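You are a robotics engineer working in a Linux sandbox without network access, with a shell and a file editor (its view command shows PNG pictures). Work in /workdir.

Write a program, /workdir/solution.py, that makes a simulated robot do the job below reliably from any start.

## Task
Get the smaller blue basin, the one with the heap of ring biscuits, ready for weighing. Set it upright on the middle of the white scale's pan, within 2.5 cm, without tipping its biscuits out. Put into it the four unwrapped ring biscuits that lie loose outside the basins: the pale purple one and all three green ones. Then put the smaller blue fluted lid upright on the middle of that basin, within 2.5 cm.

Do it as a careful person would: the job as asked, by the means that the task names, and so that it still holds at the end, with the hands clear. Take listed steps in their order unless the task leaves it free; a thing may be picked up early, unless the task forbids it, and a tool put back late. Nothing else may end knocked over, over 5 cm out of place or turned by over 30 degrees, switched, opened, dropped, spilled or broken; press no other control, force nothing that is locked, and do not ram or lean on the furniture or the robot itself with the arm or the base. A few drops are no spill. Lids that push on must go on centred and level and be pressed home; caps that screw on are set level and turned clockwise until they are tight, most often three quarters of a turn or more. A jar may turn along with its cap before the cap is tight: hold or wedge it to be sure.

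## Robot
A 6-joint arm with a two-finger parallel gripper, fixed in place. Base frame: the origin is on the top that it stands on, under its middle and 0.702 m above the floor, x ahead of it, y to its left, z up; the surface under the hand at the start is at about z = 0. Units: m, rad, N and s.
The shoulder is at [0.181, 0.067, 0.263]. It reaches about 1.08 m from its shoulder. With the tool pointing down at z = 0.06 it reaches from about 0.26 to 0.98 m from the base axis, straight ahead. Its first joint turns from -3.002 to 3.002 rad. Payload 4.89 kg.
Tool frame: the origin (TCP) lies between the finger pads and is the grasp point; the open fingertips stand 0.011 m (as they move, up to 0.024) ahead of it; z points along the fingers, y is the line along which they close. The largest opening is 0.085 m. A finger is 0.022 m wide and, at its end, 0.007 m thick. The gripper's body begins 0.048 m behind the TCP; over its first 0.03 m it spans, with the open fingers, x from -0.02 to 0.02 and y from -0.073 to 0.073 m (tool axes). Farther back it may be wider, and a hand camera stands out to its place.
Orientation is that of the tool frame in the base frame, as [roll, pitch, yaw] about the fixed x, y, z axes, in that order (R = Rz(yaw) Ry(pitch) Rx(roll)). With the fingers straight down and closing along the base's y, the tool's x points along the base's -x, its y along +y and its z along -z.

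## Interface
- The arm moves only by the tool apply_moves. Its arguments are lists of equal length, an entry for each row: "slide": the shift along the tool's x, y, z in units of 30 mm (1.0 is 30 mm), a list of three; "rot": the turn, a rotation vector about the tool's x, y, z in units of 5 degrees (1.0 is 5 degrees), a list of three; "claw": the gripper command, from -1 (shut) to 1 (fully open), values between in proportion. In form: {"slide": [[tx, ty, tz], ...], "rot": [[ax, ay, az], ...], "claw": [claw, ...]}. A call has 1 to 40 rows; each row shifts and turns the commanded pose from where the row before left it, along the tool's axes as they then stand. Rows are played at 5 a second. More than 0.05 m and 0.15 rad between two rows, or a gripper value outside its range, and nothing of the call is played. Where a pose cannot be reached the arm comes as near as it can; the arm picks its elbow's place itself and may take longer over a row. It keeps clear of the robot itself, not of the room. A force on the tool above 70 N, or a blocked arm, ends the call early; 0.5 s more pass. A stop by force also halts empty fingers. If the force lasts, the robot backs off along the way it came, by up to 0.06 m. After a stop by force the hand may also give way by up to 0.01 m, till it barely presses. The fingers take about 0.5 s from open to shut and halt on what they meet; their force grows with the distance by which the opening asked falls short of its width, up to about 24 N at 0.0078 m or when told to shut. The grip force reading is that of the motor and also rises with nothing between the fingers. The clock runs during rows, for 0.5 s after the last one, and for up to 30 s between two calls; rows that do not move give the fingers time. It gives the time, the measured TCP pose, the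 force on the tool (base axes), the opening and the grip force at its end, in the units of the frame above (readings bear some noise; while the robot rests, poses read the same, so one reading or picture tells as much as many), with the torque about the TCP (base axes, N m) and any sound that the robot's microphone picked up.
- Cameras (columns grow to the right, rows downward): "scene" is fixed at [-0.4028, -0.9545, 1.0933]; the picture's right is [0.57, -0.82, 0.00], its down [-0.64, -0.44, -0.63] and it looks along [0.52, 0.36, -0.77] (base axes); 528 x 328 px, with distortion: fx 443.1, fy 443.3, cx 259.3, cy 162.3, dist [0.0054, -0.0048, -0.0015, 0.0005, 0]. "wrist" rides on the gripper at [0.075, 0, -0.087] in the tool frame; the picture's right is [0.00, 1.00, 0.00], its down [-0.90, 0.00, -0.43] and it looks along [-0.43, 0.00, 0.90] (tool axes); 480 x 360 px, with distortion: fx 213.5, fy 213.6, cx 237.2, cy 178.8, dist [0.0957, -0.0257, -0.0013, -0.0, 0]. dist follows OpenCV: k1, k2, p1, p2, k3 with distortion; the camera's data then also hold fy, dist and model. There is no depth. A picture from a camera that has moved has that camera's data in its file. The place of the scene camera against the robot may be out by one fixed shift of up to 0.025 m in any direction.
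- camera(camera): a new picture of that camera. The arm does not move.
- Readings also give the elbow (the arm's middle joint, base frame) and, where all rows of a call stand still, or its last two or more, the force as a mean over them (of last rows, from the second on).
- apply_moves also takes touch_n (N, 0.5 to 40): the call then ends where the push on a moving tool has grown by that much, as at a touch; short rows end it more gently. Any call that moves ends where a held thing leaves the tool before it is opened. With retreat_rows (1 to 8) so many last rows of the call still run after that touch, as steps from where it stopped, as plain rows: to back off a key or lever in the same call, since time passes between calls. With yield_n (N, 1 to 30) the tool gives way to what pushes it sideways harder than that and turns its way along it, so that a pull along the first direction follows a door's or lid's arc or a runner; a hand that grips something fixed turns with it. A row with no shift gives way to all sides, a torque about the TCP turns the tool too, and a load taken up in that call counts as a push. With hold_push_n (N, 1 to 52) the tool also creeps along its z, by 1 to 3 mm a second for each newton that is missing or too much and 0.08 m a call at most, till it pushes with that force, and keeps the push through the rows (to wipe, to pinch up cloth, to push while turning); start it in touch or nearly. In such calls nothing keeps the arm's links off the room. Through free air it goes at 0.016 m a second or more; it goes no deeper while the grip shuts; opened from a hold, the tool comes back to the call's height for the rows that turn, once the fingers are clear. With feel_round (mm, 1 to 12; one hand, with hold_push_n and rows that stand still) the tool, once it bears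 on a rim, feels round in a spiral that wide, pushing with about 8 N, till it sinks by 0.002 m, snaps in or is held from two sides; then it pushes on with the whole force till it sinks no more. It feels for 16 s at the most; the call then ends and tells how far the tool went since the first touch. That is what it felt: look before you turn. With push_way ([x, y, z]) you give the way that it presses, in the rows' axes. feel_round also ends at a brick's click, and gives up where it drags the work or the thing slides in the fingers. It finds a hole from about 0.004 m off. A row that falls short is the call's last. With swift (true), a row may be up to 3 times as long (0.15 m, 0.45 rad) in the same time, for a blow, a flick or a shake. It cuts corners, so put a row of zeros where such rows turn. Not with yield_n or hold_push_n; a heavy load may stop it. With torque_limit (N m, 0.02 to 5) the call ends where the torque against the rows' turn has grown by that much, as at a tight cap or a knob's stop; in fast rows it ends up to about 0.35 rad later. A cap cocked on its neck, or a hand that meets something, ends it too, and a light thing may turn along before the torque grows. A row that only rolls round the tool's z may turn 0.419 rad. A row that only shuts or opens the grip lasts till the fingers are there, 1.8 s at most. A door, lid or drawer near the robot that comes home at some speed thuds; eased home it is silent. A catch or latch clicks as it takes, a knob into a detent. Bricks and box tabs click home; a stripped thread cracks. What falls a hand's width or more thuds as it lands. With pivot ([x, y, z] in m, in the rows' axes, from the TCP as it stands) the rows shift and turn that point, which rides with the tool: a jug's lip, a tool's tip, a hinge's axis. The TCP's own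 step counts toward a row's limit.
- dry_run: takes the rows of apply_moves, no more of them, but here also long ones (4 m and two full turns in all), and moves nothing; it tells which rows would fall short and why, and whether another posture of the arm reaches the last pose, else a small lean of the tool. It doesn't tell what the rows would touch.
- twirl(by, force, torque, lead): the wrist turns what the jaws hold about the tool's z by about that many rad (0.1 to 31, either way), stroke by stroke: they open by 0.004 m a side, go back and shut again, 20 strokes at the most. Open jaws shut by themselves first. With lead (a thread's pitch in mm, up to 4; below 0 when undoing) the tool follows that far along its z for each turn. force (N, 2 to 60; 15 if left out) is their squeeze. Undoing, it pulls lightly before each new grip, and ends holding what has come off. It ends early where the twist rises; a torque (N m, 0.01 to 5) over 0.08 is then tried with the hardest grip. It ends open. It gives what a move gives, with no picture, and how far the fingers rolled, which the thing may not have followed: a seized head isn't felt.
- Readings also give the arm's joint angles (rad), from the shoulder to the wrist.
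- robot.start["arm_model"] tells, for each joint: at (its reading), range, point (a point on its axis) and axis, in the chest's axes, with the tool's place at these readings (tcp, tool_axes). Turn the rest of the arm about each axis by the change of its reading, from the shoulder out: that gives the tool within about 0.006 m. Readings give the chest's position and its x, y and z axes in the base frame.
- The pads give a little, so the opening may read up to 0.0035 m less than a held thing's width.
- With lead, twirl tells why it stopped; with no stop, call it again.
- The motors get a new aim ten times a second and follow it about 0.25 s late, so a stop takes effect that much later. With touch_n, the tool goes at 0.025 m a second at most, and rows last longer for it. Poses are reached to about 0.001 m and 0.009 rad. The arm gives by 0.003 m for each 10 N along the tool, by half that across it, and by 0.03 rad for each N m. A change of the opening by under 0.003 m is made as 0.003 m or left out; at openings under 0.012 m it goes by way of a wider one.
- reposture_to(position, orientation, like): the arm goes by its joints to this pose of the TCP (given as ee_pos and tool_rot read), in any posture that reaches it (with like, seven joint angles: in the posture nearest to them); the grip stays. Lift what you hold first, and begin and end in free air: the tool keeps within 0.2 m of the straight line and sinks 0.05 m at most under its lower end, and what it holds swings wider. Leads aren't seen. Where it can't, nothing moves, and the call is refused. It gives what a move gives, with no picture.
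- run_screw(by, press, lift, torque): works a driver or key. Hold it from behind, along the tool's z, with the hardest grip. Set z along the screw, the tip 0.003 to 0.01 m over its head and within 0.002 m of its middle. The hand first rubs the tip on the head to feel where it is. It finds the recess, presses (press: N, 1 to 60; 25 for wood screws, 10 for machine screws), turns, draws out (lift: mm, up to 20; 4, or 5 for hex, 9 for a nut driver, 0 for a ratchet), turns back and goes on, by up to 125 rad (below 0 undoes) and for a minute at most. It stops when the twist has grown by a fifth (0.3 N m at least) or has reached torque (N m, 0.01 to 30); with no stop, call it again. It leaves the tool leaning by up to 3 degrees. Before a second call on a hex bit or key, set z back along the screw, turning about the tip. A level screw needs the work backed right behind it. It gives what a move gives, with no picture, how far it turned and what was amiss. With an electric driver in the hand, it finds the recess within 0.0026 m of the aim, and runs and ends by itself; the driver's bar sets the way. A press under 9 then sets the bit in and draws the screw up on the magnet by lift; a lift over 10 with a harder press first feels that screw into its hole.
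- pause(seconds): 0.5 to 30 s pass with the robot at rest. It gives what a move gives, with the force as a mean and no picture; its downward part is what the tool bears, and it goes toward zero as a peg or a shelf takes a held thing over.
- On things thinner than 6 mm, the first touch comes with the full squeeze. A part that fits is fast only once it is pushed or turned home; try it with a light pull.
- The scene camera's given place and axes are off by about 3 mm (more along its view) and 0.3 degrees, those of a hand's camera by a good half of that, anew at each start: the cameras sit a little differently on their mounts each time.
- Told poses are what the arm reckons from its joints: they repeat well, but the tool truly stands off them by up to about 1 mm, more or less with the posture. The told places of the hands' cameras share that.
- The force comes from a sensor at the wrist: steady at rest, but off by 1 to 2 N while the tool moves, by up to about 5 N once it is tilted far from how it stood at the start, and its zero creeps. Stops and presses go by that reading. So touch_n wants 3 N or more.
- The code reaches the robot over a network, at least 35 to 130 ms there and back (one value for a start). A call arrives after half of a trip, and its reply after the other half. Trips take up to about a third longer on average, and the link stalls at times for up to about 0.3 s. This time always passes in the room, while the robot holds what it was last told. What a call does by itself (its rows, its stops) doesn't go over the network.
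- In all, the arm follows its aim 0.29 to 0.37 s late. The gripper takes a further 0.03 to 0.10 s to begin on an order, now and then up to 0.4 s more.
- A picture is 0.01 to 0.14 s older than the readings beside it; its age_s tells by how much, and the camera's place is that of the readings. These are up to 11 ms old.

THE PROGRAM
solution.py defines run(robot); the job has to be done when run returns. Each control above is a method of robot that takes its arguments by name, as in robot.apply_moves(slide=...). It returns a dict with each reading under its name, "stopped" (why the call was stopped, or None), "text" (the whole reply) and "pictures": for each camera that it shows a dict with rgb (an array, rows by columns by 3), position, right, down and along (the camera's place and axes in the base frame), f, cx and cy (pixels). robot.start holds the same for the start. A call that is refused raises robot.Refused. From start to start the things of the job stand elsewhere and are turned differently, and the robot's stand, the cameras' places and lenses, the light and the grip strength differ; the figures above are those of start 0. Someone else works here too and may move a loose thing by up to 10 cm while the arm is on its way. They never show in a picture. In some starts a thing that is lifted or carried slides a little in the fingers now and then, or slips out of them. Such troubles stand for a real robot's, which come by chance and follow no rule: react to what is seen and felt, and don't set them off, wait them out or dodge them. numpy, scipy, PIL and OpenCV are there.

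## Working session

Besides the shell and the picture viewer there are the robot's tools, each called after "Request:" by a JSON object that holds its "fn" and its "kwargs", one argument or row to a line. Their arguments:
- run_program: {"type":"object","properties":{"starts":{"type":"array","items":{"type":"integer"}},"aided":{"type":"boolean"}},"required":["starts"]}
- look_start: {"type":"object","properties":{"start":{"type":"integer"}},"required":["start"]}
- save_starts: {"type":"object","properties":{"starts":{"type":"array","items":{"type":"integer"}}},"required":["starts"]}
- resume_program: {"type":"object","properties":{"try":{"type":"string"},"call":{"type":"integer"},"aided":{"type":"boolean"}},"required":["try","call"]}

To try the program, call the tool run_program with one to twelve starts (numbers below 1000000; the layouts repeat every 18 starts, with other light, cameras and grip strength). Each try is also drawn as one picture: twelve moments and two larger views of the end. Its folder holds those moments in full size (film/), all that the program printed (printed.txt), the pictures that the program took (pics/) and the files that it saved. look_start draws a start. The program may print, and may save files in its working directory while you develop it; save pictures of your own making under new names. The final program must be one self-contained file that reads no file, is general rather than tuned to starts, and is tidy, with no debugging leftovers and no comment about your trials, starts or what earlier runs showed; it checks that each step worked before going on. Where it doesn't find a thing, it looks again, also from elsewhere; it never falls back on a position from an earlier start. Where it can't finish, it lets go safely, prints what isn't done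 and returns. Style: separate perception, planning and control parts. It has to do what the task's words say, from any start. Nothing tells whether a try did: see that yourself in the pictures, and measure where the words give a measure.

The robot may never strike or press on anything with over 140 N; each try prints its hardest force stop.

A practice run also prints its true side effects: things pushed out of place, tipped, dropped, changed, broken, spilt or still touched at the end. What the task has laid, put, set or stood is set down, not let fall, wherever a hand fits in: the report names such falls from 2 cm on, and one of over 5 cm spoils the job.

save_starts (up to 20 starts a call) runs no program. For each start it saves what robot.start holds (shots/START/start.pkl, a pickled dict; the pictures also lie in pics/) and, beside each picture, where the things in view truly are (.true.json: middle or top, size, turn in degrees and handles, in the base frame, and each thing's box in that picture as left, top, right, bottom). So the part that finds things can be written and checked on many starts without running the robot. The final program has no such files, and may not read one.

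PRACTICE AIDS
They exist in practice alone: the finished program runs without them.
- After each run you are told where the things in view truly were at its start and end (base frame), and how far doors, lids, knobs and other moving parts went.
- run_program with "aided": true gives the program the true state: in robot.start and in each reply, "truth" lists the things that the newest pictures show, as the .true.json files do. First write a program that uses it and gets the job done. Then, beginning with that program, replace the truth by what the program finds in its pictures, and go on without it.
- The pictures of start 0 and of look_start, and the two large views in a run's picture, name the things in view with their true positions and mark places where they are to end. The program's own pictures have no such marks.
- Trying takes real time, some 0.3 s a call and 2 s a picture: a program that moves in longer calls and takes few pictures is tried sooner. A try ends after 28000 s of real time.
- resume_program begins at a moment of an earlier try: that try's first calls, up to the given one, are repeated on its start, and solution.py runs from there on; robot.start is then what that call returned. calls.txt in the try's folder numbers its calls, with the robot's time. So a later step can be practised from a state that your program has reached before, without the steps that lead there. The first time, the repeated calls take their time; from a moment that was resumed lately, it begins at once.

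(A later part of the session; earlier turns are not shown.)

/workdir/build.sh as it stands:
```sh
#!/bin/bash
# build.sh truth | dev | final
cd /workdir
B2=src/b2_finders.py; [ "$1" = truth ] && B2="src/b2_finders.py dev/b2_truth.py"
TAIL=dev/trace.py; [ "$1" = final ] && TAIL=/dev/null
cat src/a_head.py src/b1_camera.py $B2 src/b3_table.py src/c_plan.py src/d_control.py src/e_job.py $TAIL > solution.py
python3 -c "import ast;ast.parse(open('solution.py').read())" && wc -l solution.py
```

```bash
cd /workdir && cat src/b1_camera.py src/b2_finders.py
```

```text
# ======================================================================================
# Perception
# ======================================================================================

class Picture:
    """One picture with its camera. For the hand camera, give the fingers' opening too."""

    def __init__(self, data, finger_gap=None):
        self.rgb = np.asarray(data["rgb"])
        self.height, self.width = self.rgb.shape[:2]
        left, _, right = np.linalg.svd(np.column_stack([data["right"], data["down"], data["along"]]))
        self.camera = Frame(np.array(data["position"], float), left @ right)
        self.focal = np.array([data["f"], data.get("fy", data["f"])], float)
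        self.centre = np.array([data["cx"], data["cy"]], float)
        self.distortion = np.array(data.get("dist", np.zeros(5)), float)
        self.free = np.pad(np.ones((self.height - 4, self.width - 4), np.uint8), 2)
        if finger_gap is not None:
            self._hide_gripper(finger_gap)

    def _hide_gripper(self, gap):
        sine, cosine = np.sin(CAMERA_SLANT), np.cos(CAMERA_SLANT)
        mount = Frame(CAMERA_PLACE, np.array([[0, -cosine, -sine], [1, 0, 0], [0, -sine, cosine]]))
        pad, tip = gap / 2, fingertip_reach(gap)
        slices = [(0.011, pad, pad + 0.008, tip), (0.011, pad, pad + 0.010, tip - 0.036),
                  (0.020, pad - 0.003, pad + 0.034, tip - 0.046), (0.020, 0.008, 0.075, -0.062)]
        corners = [[(sx * x, y, z) for sx in (1, -1) for y in (inner, outer)] for x, inner, outer, z in slices]
        parts = [corners[k] + corners[k + 1] for k in range(3)]
        parts.append([(x, y, z) for x in (0.021, -0.02) for y in (0, 0.03) for z in (-0.046, -0.07)])
        tool = self.camera @ mount.inverse()
        for part in parts:
            for side in (1, -1):
                self.free &= 1 - self._silhouette(tool.place(np.multiply(part, (1, side, 1))), 5)

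    def without(self, bodies, border):
        """This picture, leaving out of account what convex bodies cover and some pixels round them."""
        picture = copy.copy(self)
        for points in bodies:
            picture.free = picture.free & (1 - self._silhouette(points, border))
        return picture

    def _pixels(self, flat):
        k1, k2, p1, p2, k3 = self.distortion
        x, y = flat[..., 0], flat[..., 1]
        r2 = np.minimum(x * x + y * y, 2.5)
        gain = 1 + r2 * (k1 + r2 * (k2 + r2 * k3))
        bent = np.stack([x * gain + 2 * p1 * x * y + p2 * (r2 + 2 * x * x),
                         y * gain + 2 * p2 * x * y + p1 * (r2 + 2 * y * y)], axis=-1)
        return bent * self.focal + self.centre

    def project(self, points):
        """The pixels of points; those behind the camera land far outside the picture."""
        seen = self.camera.local(points)
        pixels = self._pixels(seen[..., :2] / np.maximum(seen[..., 2:], 1e-6))
        return np.where(seen[..., 2:] > 0.01, pixels, -1e4).clip(-1e4, 1e4)

    def sample(self, image, pixels):
        """An image of this picture's size, read at an array (rows by columns by 2) of pixels."""
        if not pixels.size:
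            return np.zeros(pixels.shape[:2] + image.shape[2:])
        return cv2.remap(image, pixels.astype(np.float32), None, cv2.INTER_LINEAR)

    def shows(self, points):
        """Which points lie in the picture and not behind the gripper."""
        return self.read(self.free, points) > 0

    def _silhouette(self, points, border):
        mask = np.zeros_like(self.free)
        ahead = points[self.camera.local(points)[:, 2] > 0.01]
        if len(ahead):
            hull = cv2.convexHull(self.project(ahead).round().astype(np.int32))
            cv2.polylines(cv2.fillConvexPoly(mask, hull, 1), [hull], True, 1, 2 * border + 1)
        return mask

    def read(self, image, points):
        """An image of this picture's size, read where points show."""
        x, y = np.moveaxis(self.project(points).round().astype(int), -1, 0)
        return image[y.clip(0, self.height - 1), x.clip(0, self.width - 1)]

    def view_middle(self):
        """The point of the table in the middle of the picture."""
        return self.camera.backed_off(self.camera.origin[2] / self.camera.axes[2, 2]).origin


def stereo_points(first, second):
    """Surface points seen in two pictures taken side by side, with the noise of their depth."""
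    if (second.camera.origin - first.camera.origin) @ first.camera.axes[:, 0] < 0:
        first, second = second, first
    baseline = second.camera.origin - first.camera.origin
    across = baseline / norm(baseline)
    below = np.cross(first.camera.axes[:, 2], across)
    below /= norm(below)
    focal, span = first.focal[0], 96
    columns, rows = np.meshgrid(np.arange(first.width) - first.width / 2,
                                np.arange(first.height) - first.height / 2)
    rays = (np.stack([columns, rows, np.full_like(rows, focal)], axis=-1) / focal
            @ np.array([across, below, np.cross(across, below)]))
    images, usable = [], []
    for picture in (first, second):
        pixels = picture.project(picture.camera.origin + rays)
        images.append(cv2.copyMakeBorder(picture.sample(picture.rgb, pixels), 0, 0, span, 0, cv2.BORDER_CONSTANT))
        usable.append(cv2.erode(picture.sample(picture.free, pixels), np.ones((7, 7), np.uint8)) > 0)
    matcher = cv2.StereoSGBM_create(0, span, 7, P1=8 * 147, P2=48 * 147, disp12MaxDiff=1, preFilterCap=31,
                                    uniquenessRatio=12, speckleWindowSize=120, speckleRange=1,
                                    mode=cv2.STEREO_SGBM_MODE_HH)
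    shift = matcher.compute(*images)[:, span:] / 16
    partner = np.round(np.arange(first.width) - shift).astype(int)
    good = ((shift > 6) & (shift < span - 3) & usable[0] & (partner >= 0)
            & np.take_along_axis(usable[1], partner.clip(0, first.width - 1), axis=1))
    depth = focal * norm(baseline) / shift[good]
    return first.camera.origin + rays[good] * depth[:, None], 0.25 * depth / shift[good]


class Relief:
    """A grid of the heights of what stands on the table, made from stereo pairs."""
    CELL = 0.005
    REACH = 1.3
    MOST_NOISE = 0.012
    FURNITURE_Z = 0.15      # what is taller than this is taken to stay where it is

    def __init__(self):
        size = int(2 * self.REACH / self.CELL)
        self.heights = np.zeros((size, size))
        self.noise = np.full((size, size), np.inf)

    def _cells(self, points):
        cells = ((np.asarray(points)[..., :2] + self.REACH) / self.CELL).astype(int)
        return tuple(np.moveaxis(cells.clip(0, len(self.heights) - 1), -1, 0))

    def _furniture(self):
        return ndimage.binary_opening(self.heights > self.FURNITURE_Z, np.ones((3, 3)))

    def _uncharted(self):
        return ndimage.binary_opening(np.isinf(self.noise), np.ones((5, 5)))

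    def _places(self, mask):
        return (np.argwhere(mask) + 0.5) * self.CELL - self.REACH

    @staticmethod
    def _despeckled(tops):
        """Heights without those that too few of their neighbours bear out, which come of false matches."""
        tops = np.minimum(tops, ndimage.rank_filter(tops, -4, size=3) + 0.005)
        tops[tops <= 0.005] = 0
        support = ndimage.rank_filter(tops, -16, size=9)
        return np.where(tops > support + 0.03, support, tops)

    def absorb(self, points, noise):
        keep = (points[:, 2] > -0.04) & (points[:, 2] < 0.4) & (noise < self.MOST_NOISE)
        cells = self._cells(points[keep])
        tops, spread = np.full_like(self.heights, -1), np.zeros_like(self.heights)
        np.maximum.at(tops, cells, points[keep, 2])
        np.maximum.at(spread, cells, noise[keep])
        seen = tops > -1
        tops[tops < 0.009 + 2.5 * spread] = 0
        tops = self._despeckled(tops)
        sharper = seen & (spread < 0.7 * self.noise) & ~ndimage.binary_dilation(self._furniture(), iterations=3)
        self.heights = np.where(sharper, tops, np.maximum(self.heights, tops))
        self.noise[seen] = np.minimum(self.noise, spread)[seen]

    def distrust(self):
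        """Let the next pictures overrule those so far."""
        self.noise *= 2

    def wipe(self, outline, border, below):
        """Forget what stood within a border round an outline and was lower than a height."""
        mask = np.zeros(self.heights.shape, np.uint8)
        hull = cv2.convexHull(np.column_stack(self._cells(outline)[::-1]).astype(np.int32))
        cv2.fillConvexPoly(mask, hull, 1)
        cv2.polylines(mask, [hull], True, 1, 2 * round(border / self.CELL) + 1)
        self.heights[(mask > 0) & (self.heights < below)] = 0
        self.noise[(mask > 0) & np.isinf(self.noise)] = self.MOST_NOISE

    def height_at(self, points):
        return self.heights[self._cells(points)]

    def furniture_frontier(self):
        """Points on tall things beyond which the table has not been seen."""
        frontier = self._furniture() & ndimage.binary_dilation(self._uncharted(), iterations=2)
        return at_height(self._places(frontier), self.FURNITURE_Z)

    def crowding(self, points):
        """For each point, the share of its neighbourhood that is not known to be bare table."""
        around = np.asarray(points)[:, None] + heading(np.arange(8) * np.pi / 4)[:, :2] * 0.03
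        cells = self._cells(around)
        return ((self.heights[cells] > 0) | np.isinf(self.noise[cells])).mean(axis=1)

    def padded(self):
        """This relief with its things taken to go on into unseen cells, and the tall ones farther."""
        relief = copy.copy(self)
        tall = ndimage.maximum_filter(self.heights * self._furniture(), 33) * self._uncharted()
        relief.heights = np.maximum(tall, np.where(np.isinf(self.noise), ndimage.maximum_filter(self.heights, 9),
                                                   self.heights))
        return relief

    def surface_points(self):
        """Points on the cells' tops and down their free sides."""
        raised = self.heights > 0
        places, tops = self._places(raised), self.heights[raised]
        feet = ndimage.minimum_filter(self.heights, 3)[raised]
        return np.vstack([np.column_stack([places, tops - drop])[tops - drop >= feet]
                          for drop in np.arange(0, 0.4, 0.01)])


def ramp(values, low, high):
    """Zero up to low, one from high on, and in proportion between them."""
    return np.clip((values - low) / (high - low), 0, 1)


def blur(image, sigma):
    return cv2.GaussianBlur(image.astype(np.float32), (0, 0), sigma)


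def plastic_blue(rgb):
    """How much colours are like the basin's and lid's, gloss included; the sheet's blue is deeper."""
    red, green, blue = np.moveaxis(rgb + 1, -1, 0)
    matt = ramp(green / blue, 0.44, 0.52) * ramp(1 - red / blue, 0.2, 0.35) * ramp(blue, 35, 55)
    return np.maximum(matt * ramp(blue / green, 1.0, 1.1), ramp(green, 170, 200) * ramp(blue / red, 1.0, 1.1))


def plain_white(rgb):
    """How much colours are like the pan's, in the light or in the shade."""
    least, most = rgb.min(axis=-1), rgb.max(axis=-1) + 1
    return ramp(least / most, 0.62, 0.74) * ramp(least, 25, 45)


class TopView:
    """A picture redrawn as seen from straight over a plane, on a grid round the plane's origin."""

    def __init__(self, picture, plane, reach, cell):
        self.plane, self.cell, self.middle = plane, cell, int(reach / cell)
        steps = np.arange(-self.middle, self.middle + 1) * cell
        self.points = plane.place(np.stack(np.broadcast_arrays(steps[:, None], steps, 0.0), axis=-1))
        fineness = cell * picture.focal[0] / norm(plane.origin - picture.camera.origin)
        self.rgb = picture.sample(blur(picture.rgb, max(0.3, 0.4 * fineness)), picture.project(self.points))
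        self.seen = ndimage.binary_erosion(picture.shows(self.points)).astype(np.float32)

    def gather(self, image, offsets, weights=1.0):
        """For each cell, the weighted mean of an image at offsets in the plane from that cell."""
        cells = np.round(offsets[:, :2] / self.cell).astype(int)
        half = np.abs(cells).max()
        kernel = np.zeros((2 * half + 1, 2 * half + 1), np.float32)
        np.add.at(kernel, tuple((cells + half).T), weights / len(cells))
        return cv2.filter2D(image.astype(np.float32), -1, kernel, borderType=cv2.BORDER_CONSTANT)


def edge_directions(rgb, sigma):
    """The cosine and sine of twice the direction across edges, fading to zero where there is none."""
    levels = np.log(blur(rgb, sigma) + 15)
    first, second = np.gradient(levels, axis=(0, 1))
    a, b, c = (blur(product.sum(axis=-1), sigma) for product in (first * first, second * second, first * second))
    return np.stack([a - b, 2 * c], axis=-1) / (a + b + 0.012 ** 2)[..., None]


class Finder:
    """Finds a thing by its outline and colour: roughly in a top view, then by fitting its edges."""
    GOOD_MATCH = 0.6
    SURE_MATCH = 0.8

    def __init__(self, shape, colour, face, profile, period, levels, play=1.0):
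        self.shape = shape
        self.colour = colour
        self.face = face            # points at the outline's height where that colour shows
        self.period = period        # the turn after which the thing looks the same
        self.levels = levels        # heights that its origin is likely to have
        self.leeway = np.array([0.02, 0.02, 0.002 * play, 0.01 * play, 0.01 * play, 0.2])   # of shift and turn
        self.contours = np.array([at_height(shape.outline * part, z) for part, z in [(1, shape.edge_z), *profile]])
        along = np.roll(shape.outline, -1, axis=0) - np.roll(shape.outline, 1, axis=0)
        self.facing = np.arctan2(-along[:, 0], along[:, 1])

    def confirm(self, pictures, guess, reach=0.02, least_seen=0.15):
        """The thing's frame within some reach of a guess, or None; a part of it in view will do."""
        guess = guess.levelled()
        roughs = self._rough_frames(pictures[0], guess, reach, 0.002, np.radians(np.arange(-16, 17, 2)))
        frames = [self._fit(pictures, rough) for rough in [guess, *roughs]]
        scores = [self._match(pictures, frame, least_seen) - 3 * norm(frame.origin - guess.origin) for frame in frames]
        best = frames[np.argmax(scores)]
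        return best if self._match(pictures, best, least_seen) > self.GOOD_MATCH else None

    def search(self, pictures, guess=None):
        """The frame of the thing if it is well in view, near a guess or, on a surer match, far from it; or None."""
        frame = guess and self.confirm(pictures, guess, 0.04, 0.6)
        best = self._match(pictures, frame, 0.6) if frame else self.GOOD_MATCH
        for level in self.levels:
            if best > self.SURE_MATCH:
                break
            plane = Frame.level(pictures[0].view_middle() + level * UP, 0.0)
            for rough in self._rough_frames(pictures[0], plane, 0.7, 0.005, np.arange(0, self.period, np.radians(5))):
                fitted = self._fit(pictures, rough)
                match = self._match(pictures, fitted, 0.6)
                if match > best and (match > self.SURE_MATCH or guess is None or is_near(fitted, guess, 0.15)):
                    best, frame = match, fitted
        return frame

    def _rough_frames(self, picture, plane, reach, cell, yaws):
        """The best few frames in a plane, within some reach of its origin and turned by one of the yaws."""
        size = norm(self.shape.outline).max()
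        view = TopView(picture, plane.backed_off(-self.shape.edge_z), reach + size, cell)
        directions = edge_directions(view.rgb, 0.7) * view.seen[..., None]
        colour = self.colour(view.rgb) * view.seen
        scores = []
        for yaw in yaws:
            turned = Frame.level(np.zeros(3), yaw)
            edge, face = self.shape.edge(turned), turned.place(at_height(self.face, 0.0))
            twice = 2 * (yaw + self.facing)
            agreement = (view.gather(directions[..., 0], edge, np.cos(twice))
                         + view.gather(directions[..., 1], edge, np.sin(twice)))
            share = view.gather(colour, face) / (view.gather(view.seen, face) + 0.01)
            scores.append(agreement / (view.gather(view.seen, edge) + 0.2) * share ** 3)
        scores = np.array(scores) * (norm(view.points - view.plane.origin) < reach)
        peaks = np.argwhere((scores == ndimage.maximum_filter(scores, 5)) & (scores > max(0.2, 0.7 * scores.max())))
        peaks = sorted(peaks, key=lambda peak: -scores[tuple(peak)])[:3]
        return [plane @ Frame.level([(i - view.middle) * cell, (j - view.middle) * cell, 0], yaws[k])
                for k, i, j in peaks]

    def _silhouette(self, picture, frame):
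        """The thing's own points that bound it in a picture and are in view, their pixels, and the way out."""
        pixels = picture.project(frame.place(self.contours))
        along = np.roll(pixels[0], -1, axis=0) - np.roll(pixels[0], 1, axis=0)
        outward = along[:, ::-1] * (-1, 1) / (norm(along)[:, None] + 1e-9)
        outermost = np.sum(pixels * outward, axis=-1).argmax(axis=0), np.arange(len(outward))
        in_view = picture.shows(frame.place(self.contours[outermost]))
        return self.contours[outermost][in_view], pixels[outermost][in_view], outward[in_view]

    def _fit(self, pictures, rough):
        """Move a frame till its outline lies on the pictures' edges, and no more than that needs."""
        def moved(change):
            return rough @ Frame(change[:3], turn(change[3:]))

        def misfit(change, targets):
            gaps = [np.sum((picture.project(moved(change).place(points)) - pixels) * outward, axis=1)
                    for picture, points, pixels, outward in targets]
            return np.concatenate(gaps + [change / self.leeway / 3] * 9)

        change = np.zeros(6)
        for span in (0.007, 0.004, 0.002):
            targets = [(picture, *self._edges_near(picture, moved(change), span)) for picture in pictures]
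            change = least_squares(misfit, change, args=(targets,), loss="soft_l1", f_scale=0.5, max_nfev=12,
                                   x_scale=(1, 1, 1, 10, 10, 10)).x
        frame = moved(change)
        return frame.levelled() if frame.tilt < np.radians(3) else frame

    def _edges_near(self, picture, frame, span):
        """The silhouette, with each pixel moved onto the likeliest edge within a span of it."""
        points, pixels, outward = self._silhouette(picture, frame)
        reach = max(2.0, span * picture.focal[0] / norm(frame.origin - picture.camera.origin))
        offsets = np.arange(-reach - 3, reach + 1.1, 0.25)
        profiles = picture.sample(blur(picture.rgb, 0.7), pixels[:, None] + offsets[:, None] * outward[:, None])
        steps = profiles[:, 12:-4] - profiles[:, 8:-8]
        strength = np.sqrt(norm(steps)) * (0.2 + self.colour(profiles[:, :-16]))
        best = offsets[10:-6][(strength * np.exp(-0.5 * (offsets[10:-6] / reach) ** 2)).argmax(axis=1)]
        return points, pixels + best[:, None] * outward, outward

    def _match(self, pictures, frame, least_seen):
        """From zero to one, how well the pictures show the thing at a frame."""
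        agreements, colours = [], []
        for picture in pictures:
            _, pixels, outward = self._silhouette(picture, frame)
            directions = picture.sample(edge_directions(picture.rgb, 0.8), pixels[:, None])[:, 0]
            twice = 2 * np.arctan2(outward[:, 0], outward[:, 1])
            agreements += list(np.sum(directions * heading(twice)[:, :2], axis=1))
            face = frame.place(at_height(self.face, self.shape.edge_z))
            colours += list(self.colour(picture.read(picture.rgb, face[picture.shows(face)]).astype(float)))
        if len(agreements) < least_seen * len(pictures) * len(self.facing) or not colours:
            return 0.0
        return np.mean(agreements) * np.mean(colours) ** 3


FINDERS = {
    BASIN: Finder(BASIN, plastic_blue, BASIN_OUTLINE * 0.92, [], np.pi, (0.0, PAN_Z, 0.02)),
    LID: Finder(LID, plastic_blue, np.vstack([LID.outline[::3] * part for part in (0.85, 0.6, 0.35)]),
                [(0.88, 0.015), (0.7, 0.025)], np.pi, (0.006, PAN_Z + BASIN_LEDGE_Z, 0.03, 0.055, 0.08)),
    SCALE: Finder(SCALE, plain_white, box_outline(0.048, 0.055, 0.02) + (0.0, 0.008),
                  [(0.97, -0.010), (0.94, -0.030)], 2 * np.pi, (PAN_Z,), play=0.02)}


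@dataclass(eq=False)
class Ring:
    """A ring biscuit as seen; a doubt under one says that it is unwrapped."""
    frame: Frame
    colour: str
    doubt: float
    width: float = RING_WIDTHS["green"]

    @property
    def bare(self):
        return self.doubt < 1

    def distance(self, place):
        return norm((self.frame.origin - place)[:2])


def paleness(rgb):
    return np.log(rgb.min(axis=-1) + 20.0)


def pale_spots(picture, height):
    """The places at a height where something of a ring's size is paler than most of what is round it."""
    plane = Frame.level(picture.view_middle() + height * UP, 0.0)
    view = TopView(picture, plane, min(0.8, 2.2 * picture.camera.origin[2]), 0.002)
    pale = paleness(view.rgb)
    steps = [(view.gather(pale, np.vstack([sector * 0.010, sector * 0.013])) - view.gather(pale, sector * 0.024))
             * (view.gather(view.seen, sector * 0.024) > 0.99)
             for sector in heading(np.arange(24) * np.pi / 12).reshape(8, 3, 3)]
    score = np.sort(steps, axis=0)[2] * view.seen
    return view.points[(score == ndimage.maximum_filter(score, 11)) & (score > 0.3)]


class Spokes:
    """A picture read along level spokes from the middle of a pale spot, to tell what lies there."""
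    ANGLES = np.arange(32) * np.pi / 16
    RADII = np.arange(0, 0.0451, 0.0005)

    def __init__(self, picture, spot):
        self.middle = spot
        image = blur(picture.rgb, 0.3)
        for _ in range(3):
            points = self.middle + heading(self.ANGLES)[:, None] * self.RADII[:, None]
            self.rgb, self.seen = picture.sample(image, picture.project(points)), picture.shows(points)
            self.whole = self.seen[:, self._band(0.012, 0.027)].all(axis=1)
            shift_x, shift_y, self.radius = self._fit_outline()
            self.middle = self.middle + (shift_x, shift_y, 0)
        self.sight = (self.middle - picture.camera.origin) / (self.middle - picture.camera.origin)[2]
        self.pale = paleness(self.rgb)
        self.body = self.pale[:, self._band(0.008, 0.013)].mean(axis=1)
        self.hole = np.median(self.body) - self.pale[:, self._band(0, 0.005)].min()
        self.tint = np.log(np.median(self.rgb[:, self._band(0.008, 0.014)], axis=(0, 1)) + 1)

    def _band(self, inner, outer):
        return (self.RADII >= inner) & (self.RADII <= outer)

    def _fit_outline(self):
        """The shift of the middle and the radius of the slight oval at which the paleness ends."""
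        fall = -ndimage.gaussian_filter1d(self.rgb.min(axis=-1), 2, axis=1, order=1)
        edges = self.RADII[(fall * np.exp(-0.5 * ((self.RADII - RING_RADIUS) / 0.007) ** 2)).argmax(axis=1)]
        waves = np.column_stack([heading(self.ANGLES)[:, :2], np.ones(32), heading(2 * self.ANGLES)[:, :2]])
        stiffness, fit = np.diag([0.01, 0.01, 0.01, 4, 4]), np.array([0, 0, RING_RADIUS, 0, 0])
        for _ in range(6):
            weighted = waves.T * self.whole / np.hypot(1, (waves @ fit - edges) / 0.0007)
            fit = np.linalg.solve(weighted @ waves + stiffness, weighted @ edges)
        return fit[:3]

    @property
    def is_ring(self):
        """Whether this is an evenly pale thing of a ring's size with a hole."""
        return (self.whole.mean() > 0.6 and abs(self.radius - RING_RADIUS) < 0.004 and self.hole > 0.25
                and np.ptp(np.percentile(self.body[self.whole], [10, 90])) < 0.6 and np.ptp(self.tint) < 0.4)

    @property
    def colour(self):
        red, green, blue = self.tint
        return "green" if green - (red + blue) / 2 > 0.04 else "purple"

    @property
    def width(self):
        """Too narrow a grip would crush a ring, so for the smaller width colour and outline must agree."""
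        return RING_WIDTHS[self.colour] if self.radius < RING_RADIUS else max(RING_WIDTHS.values())

    @property
    def doubt(self):
        """Film glints round a ring, lays a haze on the table there and lightens the hole."""
        skirt = self.pale[self.whole][:, self._band(0.022, 0.027)]
        table = np.percentile(self.pale[self.seen & self._band(0.026, 0.045)], 15)
        glints = np.percentile(skirt.max(axis=1), 60) - np.median(self.body)
        haze = np.median(skirt.mean(axis=1)) - table
        return 2.6 + 2.0 * glints + 1.3 * haze - 0.4 * self.hole


def find_rings(pictures, level=TABLE_Z):
    """The rings in one picture, taken to lie at a level, or in a pair, which tells their own."""
    rings = []
    for spot in pale_spots(pictures[0], level + RING.edge_z):
        first = Spokes(pictures[0], spot)
        if not first.is_ring:
            continue
        middle = first.middle
        if len(pictures) > 1 and (second := Spokes(pictures[1], middle)).is_ring:
            parting = first.sight - second.sight
            rise = (second.middle - first.middle) @ parting / (parting @ parting)
            middle = middle + first.sight * rise
        rings.append(Ring(Frame.level(middle - RING.edge_z * UP, 0.0), first.colour, first.doubt, first.width))
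    return rings


class Heap:
    """The relief of the biscuits in the basin, in the basin's frame."""

    def __init__(self):
        self.relief = Relief()

    @classmethod
    def seen(cls, basin, picture, points, noise):
        heap, local = cls(), basin.local(points)
        red, _, blue = picture.read(picture.rgb, points).T
        biscuit = (outside_box(local, BASIN_MOUTH) < 0) & (local[:, 2] < BASIN_RIM_Z + 0.02) & (red > 0.62 * blue)
        heap.relief.absorb(local[biscuit], noise[biscuit])
        return heap
```

```bash
cd /workdir && cat src/c_plan.py; cat dev/report.py dev/grips.py
```

```text
# ======================================================================================
# Planning
# ======================================================================================

class Kinematics:
    """The arm in the posture that it starts in: elbow up, wrist short of the tool.

    Tool poses are handled as rows of x, y, z, yaw and the two level parts of the lean.
    Their yaw is unwound so that a blend of two rows keeps off the last joint's stops.
    """
    STRETCH_RESERVE = 0.009
    ROLL_RESERVE = 0.2

    def __init__(self, start):
        model = start["arm_model"]
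        points = np.add(model["point"], start["chest position"])
        tcp = np.add(model["tcp"], start["chest position"])
        left, last_axis = np.array(model["axis"][1]), np.array(model["axis"][6])
        self.base = np.array([points[0, 0], points[0, 1], points[1, 2]])
        self.upper_arm = norm(np.cross(points[3] - points[1], left))
        self.forearm = norm(np.cross(points[4] - points[3], left))
        self.forearm_offset = (points[4] - self.base) @ left
        self.wrist_offset = (points[5] - self.base) @ left
        self.wrist_link = norm(np.cross(points[6] - points[5], last_axis))
        self.hand_length = (tcp - points[5]) @ last_axis
        self.roll_limit = model["range"][6][1] - self.ROLL_RESERVE

    def bearing(self, point):
        """The direction of a point from the first joint."""
        return np.arctan2(point[..., 1] - self.base[1], point[..., 0] - self.base[0])

    def swing(self, wrist):
        """The first joint's angle for a place of the wrist."""
        distance = np.maximum(norm((wrist - self.base)[..., :2]), self.wrist_offset)
        return self.bearing(wrist) - np.arcsin(self.wrist_offset / distance)

    @staticmethod
    def least_swing(elbow_out, wrist_out):
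        """How far the arm may swing toward the post on its stand, by how far out its bulky joints are."""
        return np.maximum(np.interp(elbow_out, (0.085, 0.12, 0.185, 0.29, 0.33), (-1.985, -1.88, -1.88, -2.04, -2.15)),
                          np.interp(wrist_out, (0.29, 0.4), (-1.835, -2.15)))

    def encode(self, frame):
        fingers = frame.axes[:, 2]
        lean = fingers[:2] / np.sinc(np.arccos(np.clip(-fingers[2], -1, 1)) / np.pi)
        upright = turn([-lean[1], lean[0], 0]) @ frame.axes
        neutral = self.swing(frame.origin - self.hand_length * fingers) + np.pi
        yaw = neutral + wrapped(np.arctan2(upright[1, 0], upright[0, 0]) - neutral)
        return np.array([*frame.origin, yaw, *lean])

    @staticmethod
    def axes(poses):
        lean = np.stack([poses[..., 5], -poses[..., 4], np.zeros_like(poses[..., 4])], axis=-1)
        return turn(lean) @ turn(poses[..., 3:4] * UP) @ np.diag([1.0, -1.0, -1.0])

    def solve(self, poses):
        """For each pose: whether it is in reach, the last joint's angle, and balls round the links."""
        axes = self.axes(poses)
        fingers = axes[..., 2]
        wrist = poses[:, :3] - self.hand_length * fingers
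        swing = self.swing(wrist)
        ahead, left = heading(swing), heading(swing + np.pi / 2)
        link = np.cross(fingers, left)
        link /= norm(link)[:, None]
        bend = wrist - self.wrist_link * link
        forearm_end = bend - (self.wrist_offset - self.forearm_offset) * left
        out, up = np.sum((bend - self.base) * ahead, axis=1), bend[:, 2] - self.base[2]
        span = np.hypot(out, up)
        cosine = (self.upper_arm ** 2 + span ** 2 - self.forearm ** 2) / (2 * self.upper_arm * span)
        rise = np.arctan2(up, out) + np.arccos(np.clip(cosine, -1, 1))
        elbow = (self.base + self.forearm_offset * left
                 + self.upper_arm * (np.cos(rise)[:, None] * ahead + np.sin(rise)[:, None] * UP))
        plain_roll = swing + np.pi - poses[:, 3]
        roll = np.arctan2(np.sum(link * axes[..., 1], axis=1), -np.sum(link * axes[..., 0], axis=1))
        roll = plain_roll + wrapped(roll - plain_roll)
        in_reach = ((span < self.upper_arm + self.forearm - self.STRETCH_RESERVE) & (out > 0.14) & (span > 0.17)
                    & (np.abs(roll) < self.roll_limit) & (swing > self.least_swing(self.upper_arm * np.cos(rise), out)))
        centres = [wrist + 0.05 * fingers, wrist, wrist - 0.02 * fingers, (wrist + bend) / 2, bend,
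                   bend - 0.02 * link, (bend + forearm_end) / 2, forearm_end - 0.02 * left]
        centres += [forearm_end + part * (elbow - forearm_end) for part in np.linspace(0, 0.75, 6)]
        return in_reach, roll, np.stack(centres, axis=1)


LINK_RADIUS = 0.048


def hand_balls(opening):
    """Balls (x, y, z, radius in the tool frame) that cover the gripper and its camera."""
    pad, tip = opening / 2, fingertip_reach(opening)
    finger = [(0.007, pad + 0.004, tip - 0.004, 0.0045), (0.006, pad + 0.005, tip - 0.018, 0.006),
              (0.005, pad + 0.010, tip - 0.034, 0.010), (0.006, pad + 0.020, tip - 0.051, 0.013),
              (0.005, 0.042 + pad / 3, tip - 0.070, 0.015), (0.003, 0.055, -0.068, 0.018)]
    balls = [(sx * x, sy * y, z, radius) for x, y, z, radius in finger for sx in (1, -1) for sy in (1, -1)]
    return np.array(balls + [(0, 0, -0.07, 0.025), (0, 0, -0.11, 0.045), (0, 0, -0.15, 0.048),
                             (0.078, 0, -0.097, 0.025), (0.05, 0, -0.125, 0.02), (-0.045, 0, -0.11, 0.03)])


@dataclass
class Load:
    """A thing in the hand: its frame there, and the tool's frame when it was taken."""
    shape: Shape
    in_hand: Frame
    taken_at: Frame
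    colour: str = "blue"

    def shell(self, tool):
        return (tool @ self.in_hand).place(self.shape.shell)

    def balls(self):
        points = self.in_hand.place(self.shape.shell[::3])
        return np.column_stack([points, np.full(len(points), 0.003)])


class Obstacles:
    """What stands on the table, for asking how near a ball comes to it."""

    def __init__(self, relief, extra=()):
        self.relief = relief
        self.tree = cKDTree(np.vstack([relief.surface_points(), [[0.0, 0.0, -1.0]], *extra]))

    def distance(self, points):
        near = self.tree.query(points, distance_upper_bound=0.15)[0].clip(max=0.15)
        top = self.relief.height_at(points)
        return np.where((top > 0) & (points[..., 2] < top), -near, near)

    def crowding(self, points):
        """For each point as seen from above, from zero to one: how little bare table there is round it."""
        return np.maximum(self.relief.crowding(points), self.tree.query(at_height(points, 0.03))[0] < 0.03)


class Planner:
    """Chooses poses and paths of the hand that are in reach and clear of the room."""
    RISES = np.concatenate([np.arange(0, 0.12, 0.01), np.arange(0.12, 0.42, 0.03)])

    def __init__(self, kinematics):
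        self.kinematics = kinematics

    def clearance(self, poses, balls, obstacles):
        """The room left round hand and arm at each pose; minus infinity where it is out of reach.

        The links feel no touch, so only a part of their room counts.
        """
        in_reach, _, links = self.kinematics.solve(poses)
        hand = poses[:, None, :3] + balls[:, :3] @ self.kinematics.axes(poses).transpose(0, 2, 1)
        spare = obstacles.distance(links).min(axis=1) - LINK_RADIUS
        room = np.minimum((obstacles.distance(hand) - balls[:, 3]).min(axis=1),
                          np.maximum(spare - 0.015, spare / 2 - 0.003))
        return np.where(in_reach, room, -np.inf)

    def rank(self, start, options, balls, obstacles, margin):
        """Sort options, each a cost and the frames that it passes, and drop the impossible ones.

        Too little room, much turning and the last joint's stops add to the cost.
        """
        poses = np.array([[self.kinematics.encode(frame) for frame in frames] for _, frames in options])
        room = self.clearance(poses.reshape(-1, 6), balls, obstacles).reshape(len(options), -1).min(axis=1)
        roll = np.abs(self.kinematics.solve(poses.reshape(-1, 6))[1]).reshape(len(options), -1).max(axis=1)
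        here = self.kinematics.encode(start)
        turning = np.abs(np.diff(poses[..., 3], prepend=here[3])).sum(axis=1)
        costs = ([cost for cost, _ in options] + 5 * np.clip(1 - room / margin, 0, None) + 0.04 * roll ** 2
                 + 0.15 * turning + 0.5 * norm(poses[:, 0, :3] - here[:3]))
        return [options[k][1] for k in np.argsort(costs) if room[k] > 0]

    def routes(self, start, goal, balls, obstacles, margin, carrying=False):
        """Paths of poses that rise just enough to clear what lies between two frames, the best first.

        A load stays low, and over bare table where a modest detour allows it.
        """
        first, last = self.kinematics.encode(start), self.kinematics.encode(goal)
        chord = last - first
        count = int(max(norm(chord[:3]) / 0.02, norm(chord[3:]) / 0.1, 1)) + 1
        parts = np.linspace(0, 1, count + 1)[:, None]
        sideways = np.array([-chord[1], chord[0], 0, 0, 0, 0])
        ends = self.clearance(np.array([first, last]), balls, obstacles).clip(0, margin) - 1e-6
        found = []
        for bow in (0, 0.12, -0.12, 0.24, -0.24, 0.36, -0.36):
            line = first + parts * chord + bow * 4 * parts * (1 - parts) * sideways
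            if carrying:
                line[1:-1, 2] = min(first[2], last[2])
            along = np.concatenate([[0], np.cumsum(norm(np.diff(line[:, :2], axis=0)))])
            wanted = np.minimum(margin, np.minimum(ends[0] + along, ends[1] + along[-1] - along))
            path = self._raised(line, along, wanted, balls, obstacles)
            if path is not None:
                cost = (along[-1] + 2 * np.mean(path[:, 2] - line[:, 2])
                        + 2 * carrying * obstacles.crowding(line[:, :2]).mean())
                found.append((cost, np.vstack([first, path, last])))
        return [path for _, path in sorted(found, key=lambda route: route[0])]

    def _raised(self, line, along, wanted, balls, obstacles):
        """The line with each pose raised till it has the wanted room, evened out to gentle slopes."""
        need = np.full(len(line), np.nan)
        need[[0, -1]] = 0
        for rise in self.RISES:
            left = np.flatnonzero(np.isnan(need))
            if not len(left):
                break
            room = self.clearance(line[left] + rise * np.eye(6)[2], balls, obstacles)
            need[left[room >= wanted[left]]] = rise
        if np.isnan(need).any():
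            return None
        heights = line[:, 2] + ndimage.maximum_filter1d(need, 3)
        path = line.copy()
        path[:, 2] = (heights - np.abs(along[:, None] - along)).max(axis=1)
        return path if self.kinematics.solve(path)[0][1:-1].all() else None

    def view_options(self, target, height, baseline):
        """Pairs of tool frames, side by side, from which the hand camera looks down at a target."""
        above_axis = np.radians(13)
        options = []
        for yaw in self.kinematics.bearing(target) + np.pi + np.radians(np.arange(-120, 121, 30)):
            for slant in np.radians([0, 10, 20, 30, 40]):
                frame = hand_frame(np.zeros(3), yaw, CAMERA_SLANT - above_axis - slant)
                camera = target + height * (np.tan(slant) * heading(yaw) + UP)
                frame = frame.shifted(camera - frame.place(CAMERA_PLACE))
                sides = [frame.shifted(way * baseline / 2 * frame.axes[:, 1]) for way in (1, -1)]
                options += [(3 * slant ** 2, sides), (3 * slant ** 2, sides[::-1])]
        return options

    @staticmethod
    def ring_options(ring):
        """Ways to take a ring by its outside, from the hover frame down to the gripping frame.

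        The hand leans only about the line along which it shuts, so the pads stay upright,
        and the lower corner of the fingertips ends just over the table.
        """
        options = []
        for pitch in np.radians([0, 8, -8, 16, -16, 24, -24, 32, -32, 38, -38]):
            sine, cosine = abs(np.sin(pitch)), np.cos(pitch)
            across = min(0.012 * sine, 0.006)
            behind_tip = (RING.edge_z - 0.002 - (0.011 - across) * sine) / cosine
            contact = [np.sign(pitch) * -across, 0, fingertip_reach(2 * RING_RADIUS) - behind_tip]
            for yaw in np.radians(np.arange(0, 360, 15)):
                frame = hand_frame(np.zeros(3), yaw, pitch)
                grip = frame.shifted(ring.place(RING.edge_z * UP) - frame.place(contact))
                options.append((4 * pitch ** 2, [grip.backed_off(0.05), grip.backed_off(0.025),
                                                 grip.shifted(0.03 * UP), grip]))
        return options

    @staticmethod
    def basin_options(basin, pan):
        """Ways to pinch a long wall and set the basin along the scale.

        The outer fingertip props the wall from under the flange, so the basin cannot droop.
        Each way goes through the hover frame, the gripping frame and the frame at the scale.
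        """
        options = []
        for way in (1, -1):
            pinch = hand_frame(BASIN_PINCH, way * np.pi / 2, roll=way * BASIN_PINCH_LEAN)
            for wall in (Frame.level(np.zeros(3), 0), HALF_TURN):
                for berth in (pan, pan @ HALF_TURN):
                    grip = basin @ wall @ pinch
                    options.append((0, [grip.backed_off(0.06), grip, berth @ wall @ pinch]))
        return options

    @staticmethod
    def lid_options(lid, basin):
        """Ways to take the lid's knob and seat the lid, through the same three frames."""
        knob = (LID_DOME_Z + fingertip_reach(LID_KNOB_WIDTH)) * UP
        seat = basin.shifted(BASIN_LEDGE_Z * basin.axes[:, 2])
        options = []
        for quarter in range(4):
            pinch = hand_frame(knob, quarter * np.pi / 2)
            for berth in (seat, seat @ HALF_TURN):
                options.append((0.5 * (quarter % 2), [(lid @ pinch).backed_off(0.06), lid @ pinch, berth @ pinch]))
        return options

    @staticmethod
    def way_out(lid, basin):
        """The level shift that takes the lid out from under the basin's flange."""
        away = (lid.origin - basin.origin) * (1, 1, 0)
        for shift in np.arange(0, 0.1, 0.004)[:, None] * away / max(norm(away), 1e-6):
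            if outside_box(basin.local(LID.edge(lid) + shift), BASIN.halves).min() > 0.01:
                return shift
        return np.zeros(3)

    @staticmethod
    def resting_options(here, taken_at):
        """Ways to set a load down between here and where it was taken, the nearer the better."""
        options = []
        for part in np.linspace(0, 1, 11):
            bend = Rotation.from_matrix(taken_at.axes @ here.axes.T).as_rotvec()
            place = taken_at.origin + (1 - part) * (here.origin - taken_at.origin) * (1, 1, 0)
            rest = Frame(place + 0.012 * UP, turn(part * bend) @ here.axes)
            options.append((3 * part, [rest.shifted(0.04 * UP), rest]))
        return options

    @staticmethod
    def drop_options(basin, heap, ring_in_hand):
        """Ways to set a held ring down on the heap; the lower it comes to lie, the better."""
        pad = RING_RADIUS + 0.005
        tips = [(x, y, fingertip_reach(2 * RING_RADIUS)) for x in (-0.008, 0.008) for y in (-pad, pad)]
        options = []
        for way in (1, -1):
            for along in np.linspace(-0.05, 0.05, 11):
                lean = way * np.clip(6 * (abs(along) - 0.02), 0, None) * np.sign(along)
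                hand = hand_frame(np.zeros(3), np.arccos(way), roll=lean)
                ring = hand @ ring_in_hand
                lowest = np.vstack([ring.place(RING.shell), hand.place(tips)])
                middle = ring.place(RING.edge_z * UP)
                for across in np.linspace(-0.027, 0.027, 7):
                    shift = np.array([across - middle[0], along - middle[1], 0])
                    floor = np.maximum(heap.height_at(lowest + shift), BASIN_FLOOR_Z)
                    rest = hand.shifted(shift + UP * (np.max(floor - lowest[:, 2]) + 0.002))
                    over = rest.shifted(UP * (BASIN_RIM_Z + 0.02 - rest.origin[2] - lowest[:, 2].min()))
                    options.append((150 * (rest.origin[2] + middle[2]) + 2 * lean ** 2, [basin @ over, basin @ rest]))
        return options
import sys,re,glob
for d in sorted(glob.glob('/workdir/runs/'+sys.argv[1]+'_*'),key=lambda d:int(d.split('start')[1])):
    try: L=open(d+'/log.txt').read().split('\n')
    except FileNotFoundError: print(d,'no log'); continue
    print('==',d.split('/')[-1], 'lid tries', sum('put_lid_on_basin>_set_down>feel' in l for l in L), 'dry', sum(' DRY ' in l for l in L))
    for k,l in enumerate(L):
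        if l.startswith('PRINT') and 'is done' not in l: print('   ',L[k-1][:170]); print('   ',l)
        if 'set_basin_on_scale\', \'glance' in l: print(L[k+1][:150])
        if re.search(r'thud|crack|click',l): print('    SOUND',l[:40],l[-80:])
    # truth of the rings at the last look into the basin, and gaps while carrying
    import pickle, numpy as np
    best=0
    for f in sorted(glob.glob(d+'/p*.pkl'))[-14:]:
        T=pickle.load(open(f,'rb'))['truth'] or []
        b=[t for t in T if t['name']=='small serving basin']
        if b: best=max(best,sum(t['name']=='ring biscuit' and np.linalg.norm(np.subtract(t['centre'],b[0]['centre'])[:2])<0.09 and t['centre'][2]>0.045 for t in T))
    gaps=[float(re.search(r'gap=([\d.]+)',l).group(1)) for l in L if 'grip_gently' in l]
    sq=[float(re.search(r'sq=([\d.]+)',l).group(1)) for l in L if 'grip_gently' in l]
    print('    rings seen in basin',best,'grips',gaps,sq)
import sys,re,glob,pickle,numpy as np
rows=[]
for d in sorted(sum([glob.glob('/workdir/runs/'+p+'_*') for p in sys.argv[1:]],[])):
    try: L=open(d+'/log.txt').read().split('\n')
    except FileNotFoundError: continue
    firm=max([float(re.search(r'sq=([\d.]+)',l).group(1)) for l in L if 'grip_firmly' in l] or [0])
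    for k,l in enumerate(L):
        if 'glance_at_ring' in l:
            n=int(l.split()[0]); T=pickle.load(open(f'{d}/p{n:03d}.pkl','rb'))['truth'] or []
            G=[]; 
            for m in L[k+1:k+22]:
                if 'grip_gently' in m: G.append(m)
                elif G: break
            if not G: continue
            p=np.array(eval(re.search(r'p=(\[.*?\])',G[0]).group(1))); rpy=eval(re.search(r'rpy=(\[.*?\])',G[0]).group(1))
            R=[t for t in T if t['name']=='ring biscuit']
            if not R: continue
            t=min(R,key=lambda t:np.linalg.norm(np.subtract(t['centre'],p)[:2]))
            off=np.subtract(t['centre'],p); y=np.radians(rpy[2]); side=off[0]*np.sin(y)-off[1]*np.cos(y)
            rows.append((tuple(np.round(np.array(t['size'])*1000,1)),round((rpy[2]+90-t['yaw'])%180),d.split('/')[-1],firm,int(rpy[1]),round(side*1000,1),[(round(1000*float(re.search(r'gap=([\d.]+)',g).group(1)),1),float(re.search(r'sq=([\d.]+)',g).group(1))) for g in G[1::2]][:4]))
for r in sorted(rows): print(*[str(x).replace('np.float64','') for x in r])
```

```bash
cd /workdir && ./build.sh dev && cat dev/trace.py | head -80
```

```text
1752 solution.py


# ---- development wrapper (not part of the final program) ----
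import pickle, time, traceback
NAMES = {"basin": "small serving basin", "lid": "small fluted lid", "scale": "scale pan"}
def true_frame(shape, truth):
    for t in truth or []:
        if t['name'] == NAMES[shape.name]:
            if 'top' in t:
                return Frame.level(t['top'], np.radians(t['yaw']))
            return Frame.level([*t['centre'][:2], t['foot_top_z'][0]], np.radians(t['yaw']))
LOG = []
class Spy:
    def __init__(self, robot):
        self.robot = robot; self.start = robot.start; self.Refused = robot.Refused; self.n = 0; self.last = robot.start
    def apply_moves(self, **k):
        r = self.last = self.robot.apply_moves(**k); self.n += 1
        who = [f.name for f in traceback.extract_stack()[:-1] if f.name not in ('_play', '_set_fingers', 'run', 'carry_out', '<module>')][-3:]
        LOG.append(f"{self.n} t={r['time']:.1f} {'>'.join(who)} rows={len(k['slide'])} p={np.round(r['ee_pos'],4).tolist()} rpy={np.round(np.degrees(r['tool_rot'])).tolist()} F={r['force']} T={r['wrist_torque']} gap={r['finger_gap']} sq={r['finger_force']} {r['stopped'] or ''} {r.get('sound','')}")
        return r
    def dry_run(self, **k):
        r = self.robot.dry_run(**k); self.n += 1
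        if 'every row is in reach' not in r['text']: LOG.append(f"{self.n} DRY {r['text'][:300]}")
        return r
    def camera(self, camera):
        r = self.robot.camera(camera=camera); self.n += 1
        self.truth = r.get('truth')
        who = [f.name for f in traceback.extract_stack()[:-2]][-3:]
        pickle.dump(dict(picture=r['pictures'][camera], camera=camera, truth=self.truth, gap=self.last['finger_gap'], who=who,
                         ee_pos=self.last['ee_pos'], tool_rot=self.last['tool_rot']), open(f'p{self.n:03d}.pkl', 'wb'))
        LOG.append(f"{self.n} picture {camera} {who}")
        return r
_picture = Arm.picture
def picture(self, camera="wrist"):
    p = _picture(self, camera); p.truth = self.robot.truth; return p
Arm.picture = picture
def _logged(method):
    def wrapper(self, pictures, *a, **k):
        t0 = time.process_time(); f = method(self, pictures, *a, **k); t = true_frame(self.shape, getattr(pictures[-1], 'truth', None))
        text = f"   {method.__name__} {self.shape.name} ({time.process_time()-t0:.1f}s): " + (f"{np.round(f.origin,4)} yaw {np.degrees(f.yaw):.1f} tilt {np.degrees(f.tilt):.1f} match {self._match(pictures, f, 0):.2f}" if f else "None")
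        if f and t: text += f" err {np.round(1000*(f.origin-t.origin),1)} dyaw {np.degrees(wrapped(f.yaw-t.yaw,np.pi)):.1f}"
        elif t: text += f" (true {t.origin})"
        LOG.append(text); return f
    return wrapper
Finder.confirm = _logged(Finder.confirm); Finder.search = _logged(Finder.search)
_find_rings = find_rings
def find_rings(pictures, *a, **k):
    t0 = time.process_time(); found = _find_rings(pictures, *a, **k)
    LOG.append(f"   rings ({time.process_time()-t0:.1f}s): " + ', '.join(f"{r.colour[0]} {np.round(r.frame.origin,3)} {r.doubt:.2f}" for r in found)); return found
_print = print
def print(*a):
    _print(*a); LOG.append('PRINT ' + ' '.join(map(str, a)))
_run = run
def run(robot):
    spy = Spy(robot)
    try:
        _run(spy)
    finally:
        open('log.txt', 'w').write('\n'.join(LOG) + '\n')
        _print('calls', spy.n, 'time', spy.last['time'], 'cpu', round(time.process_time(), 1))
```

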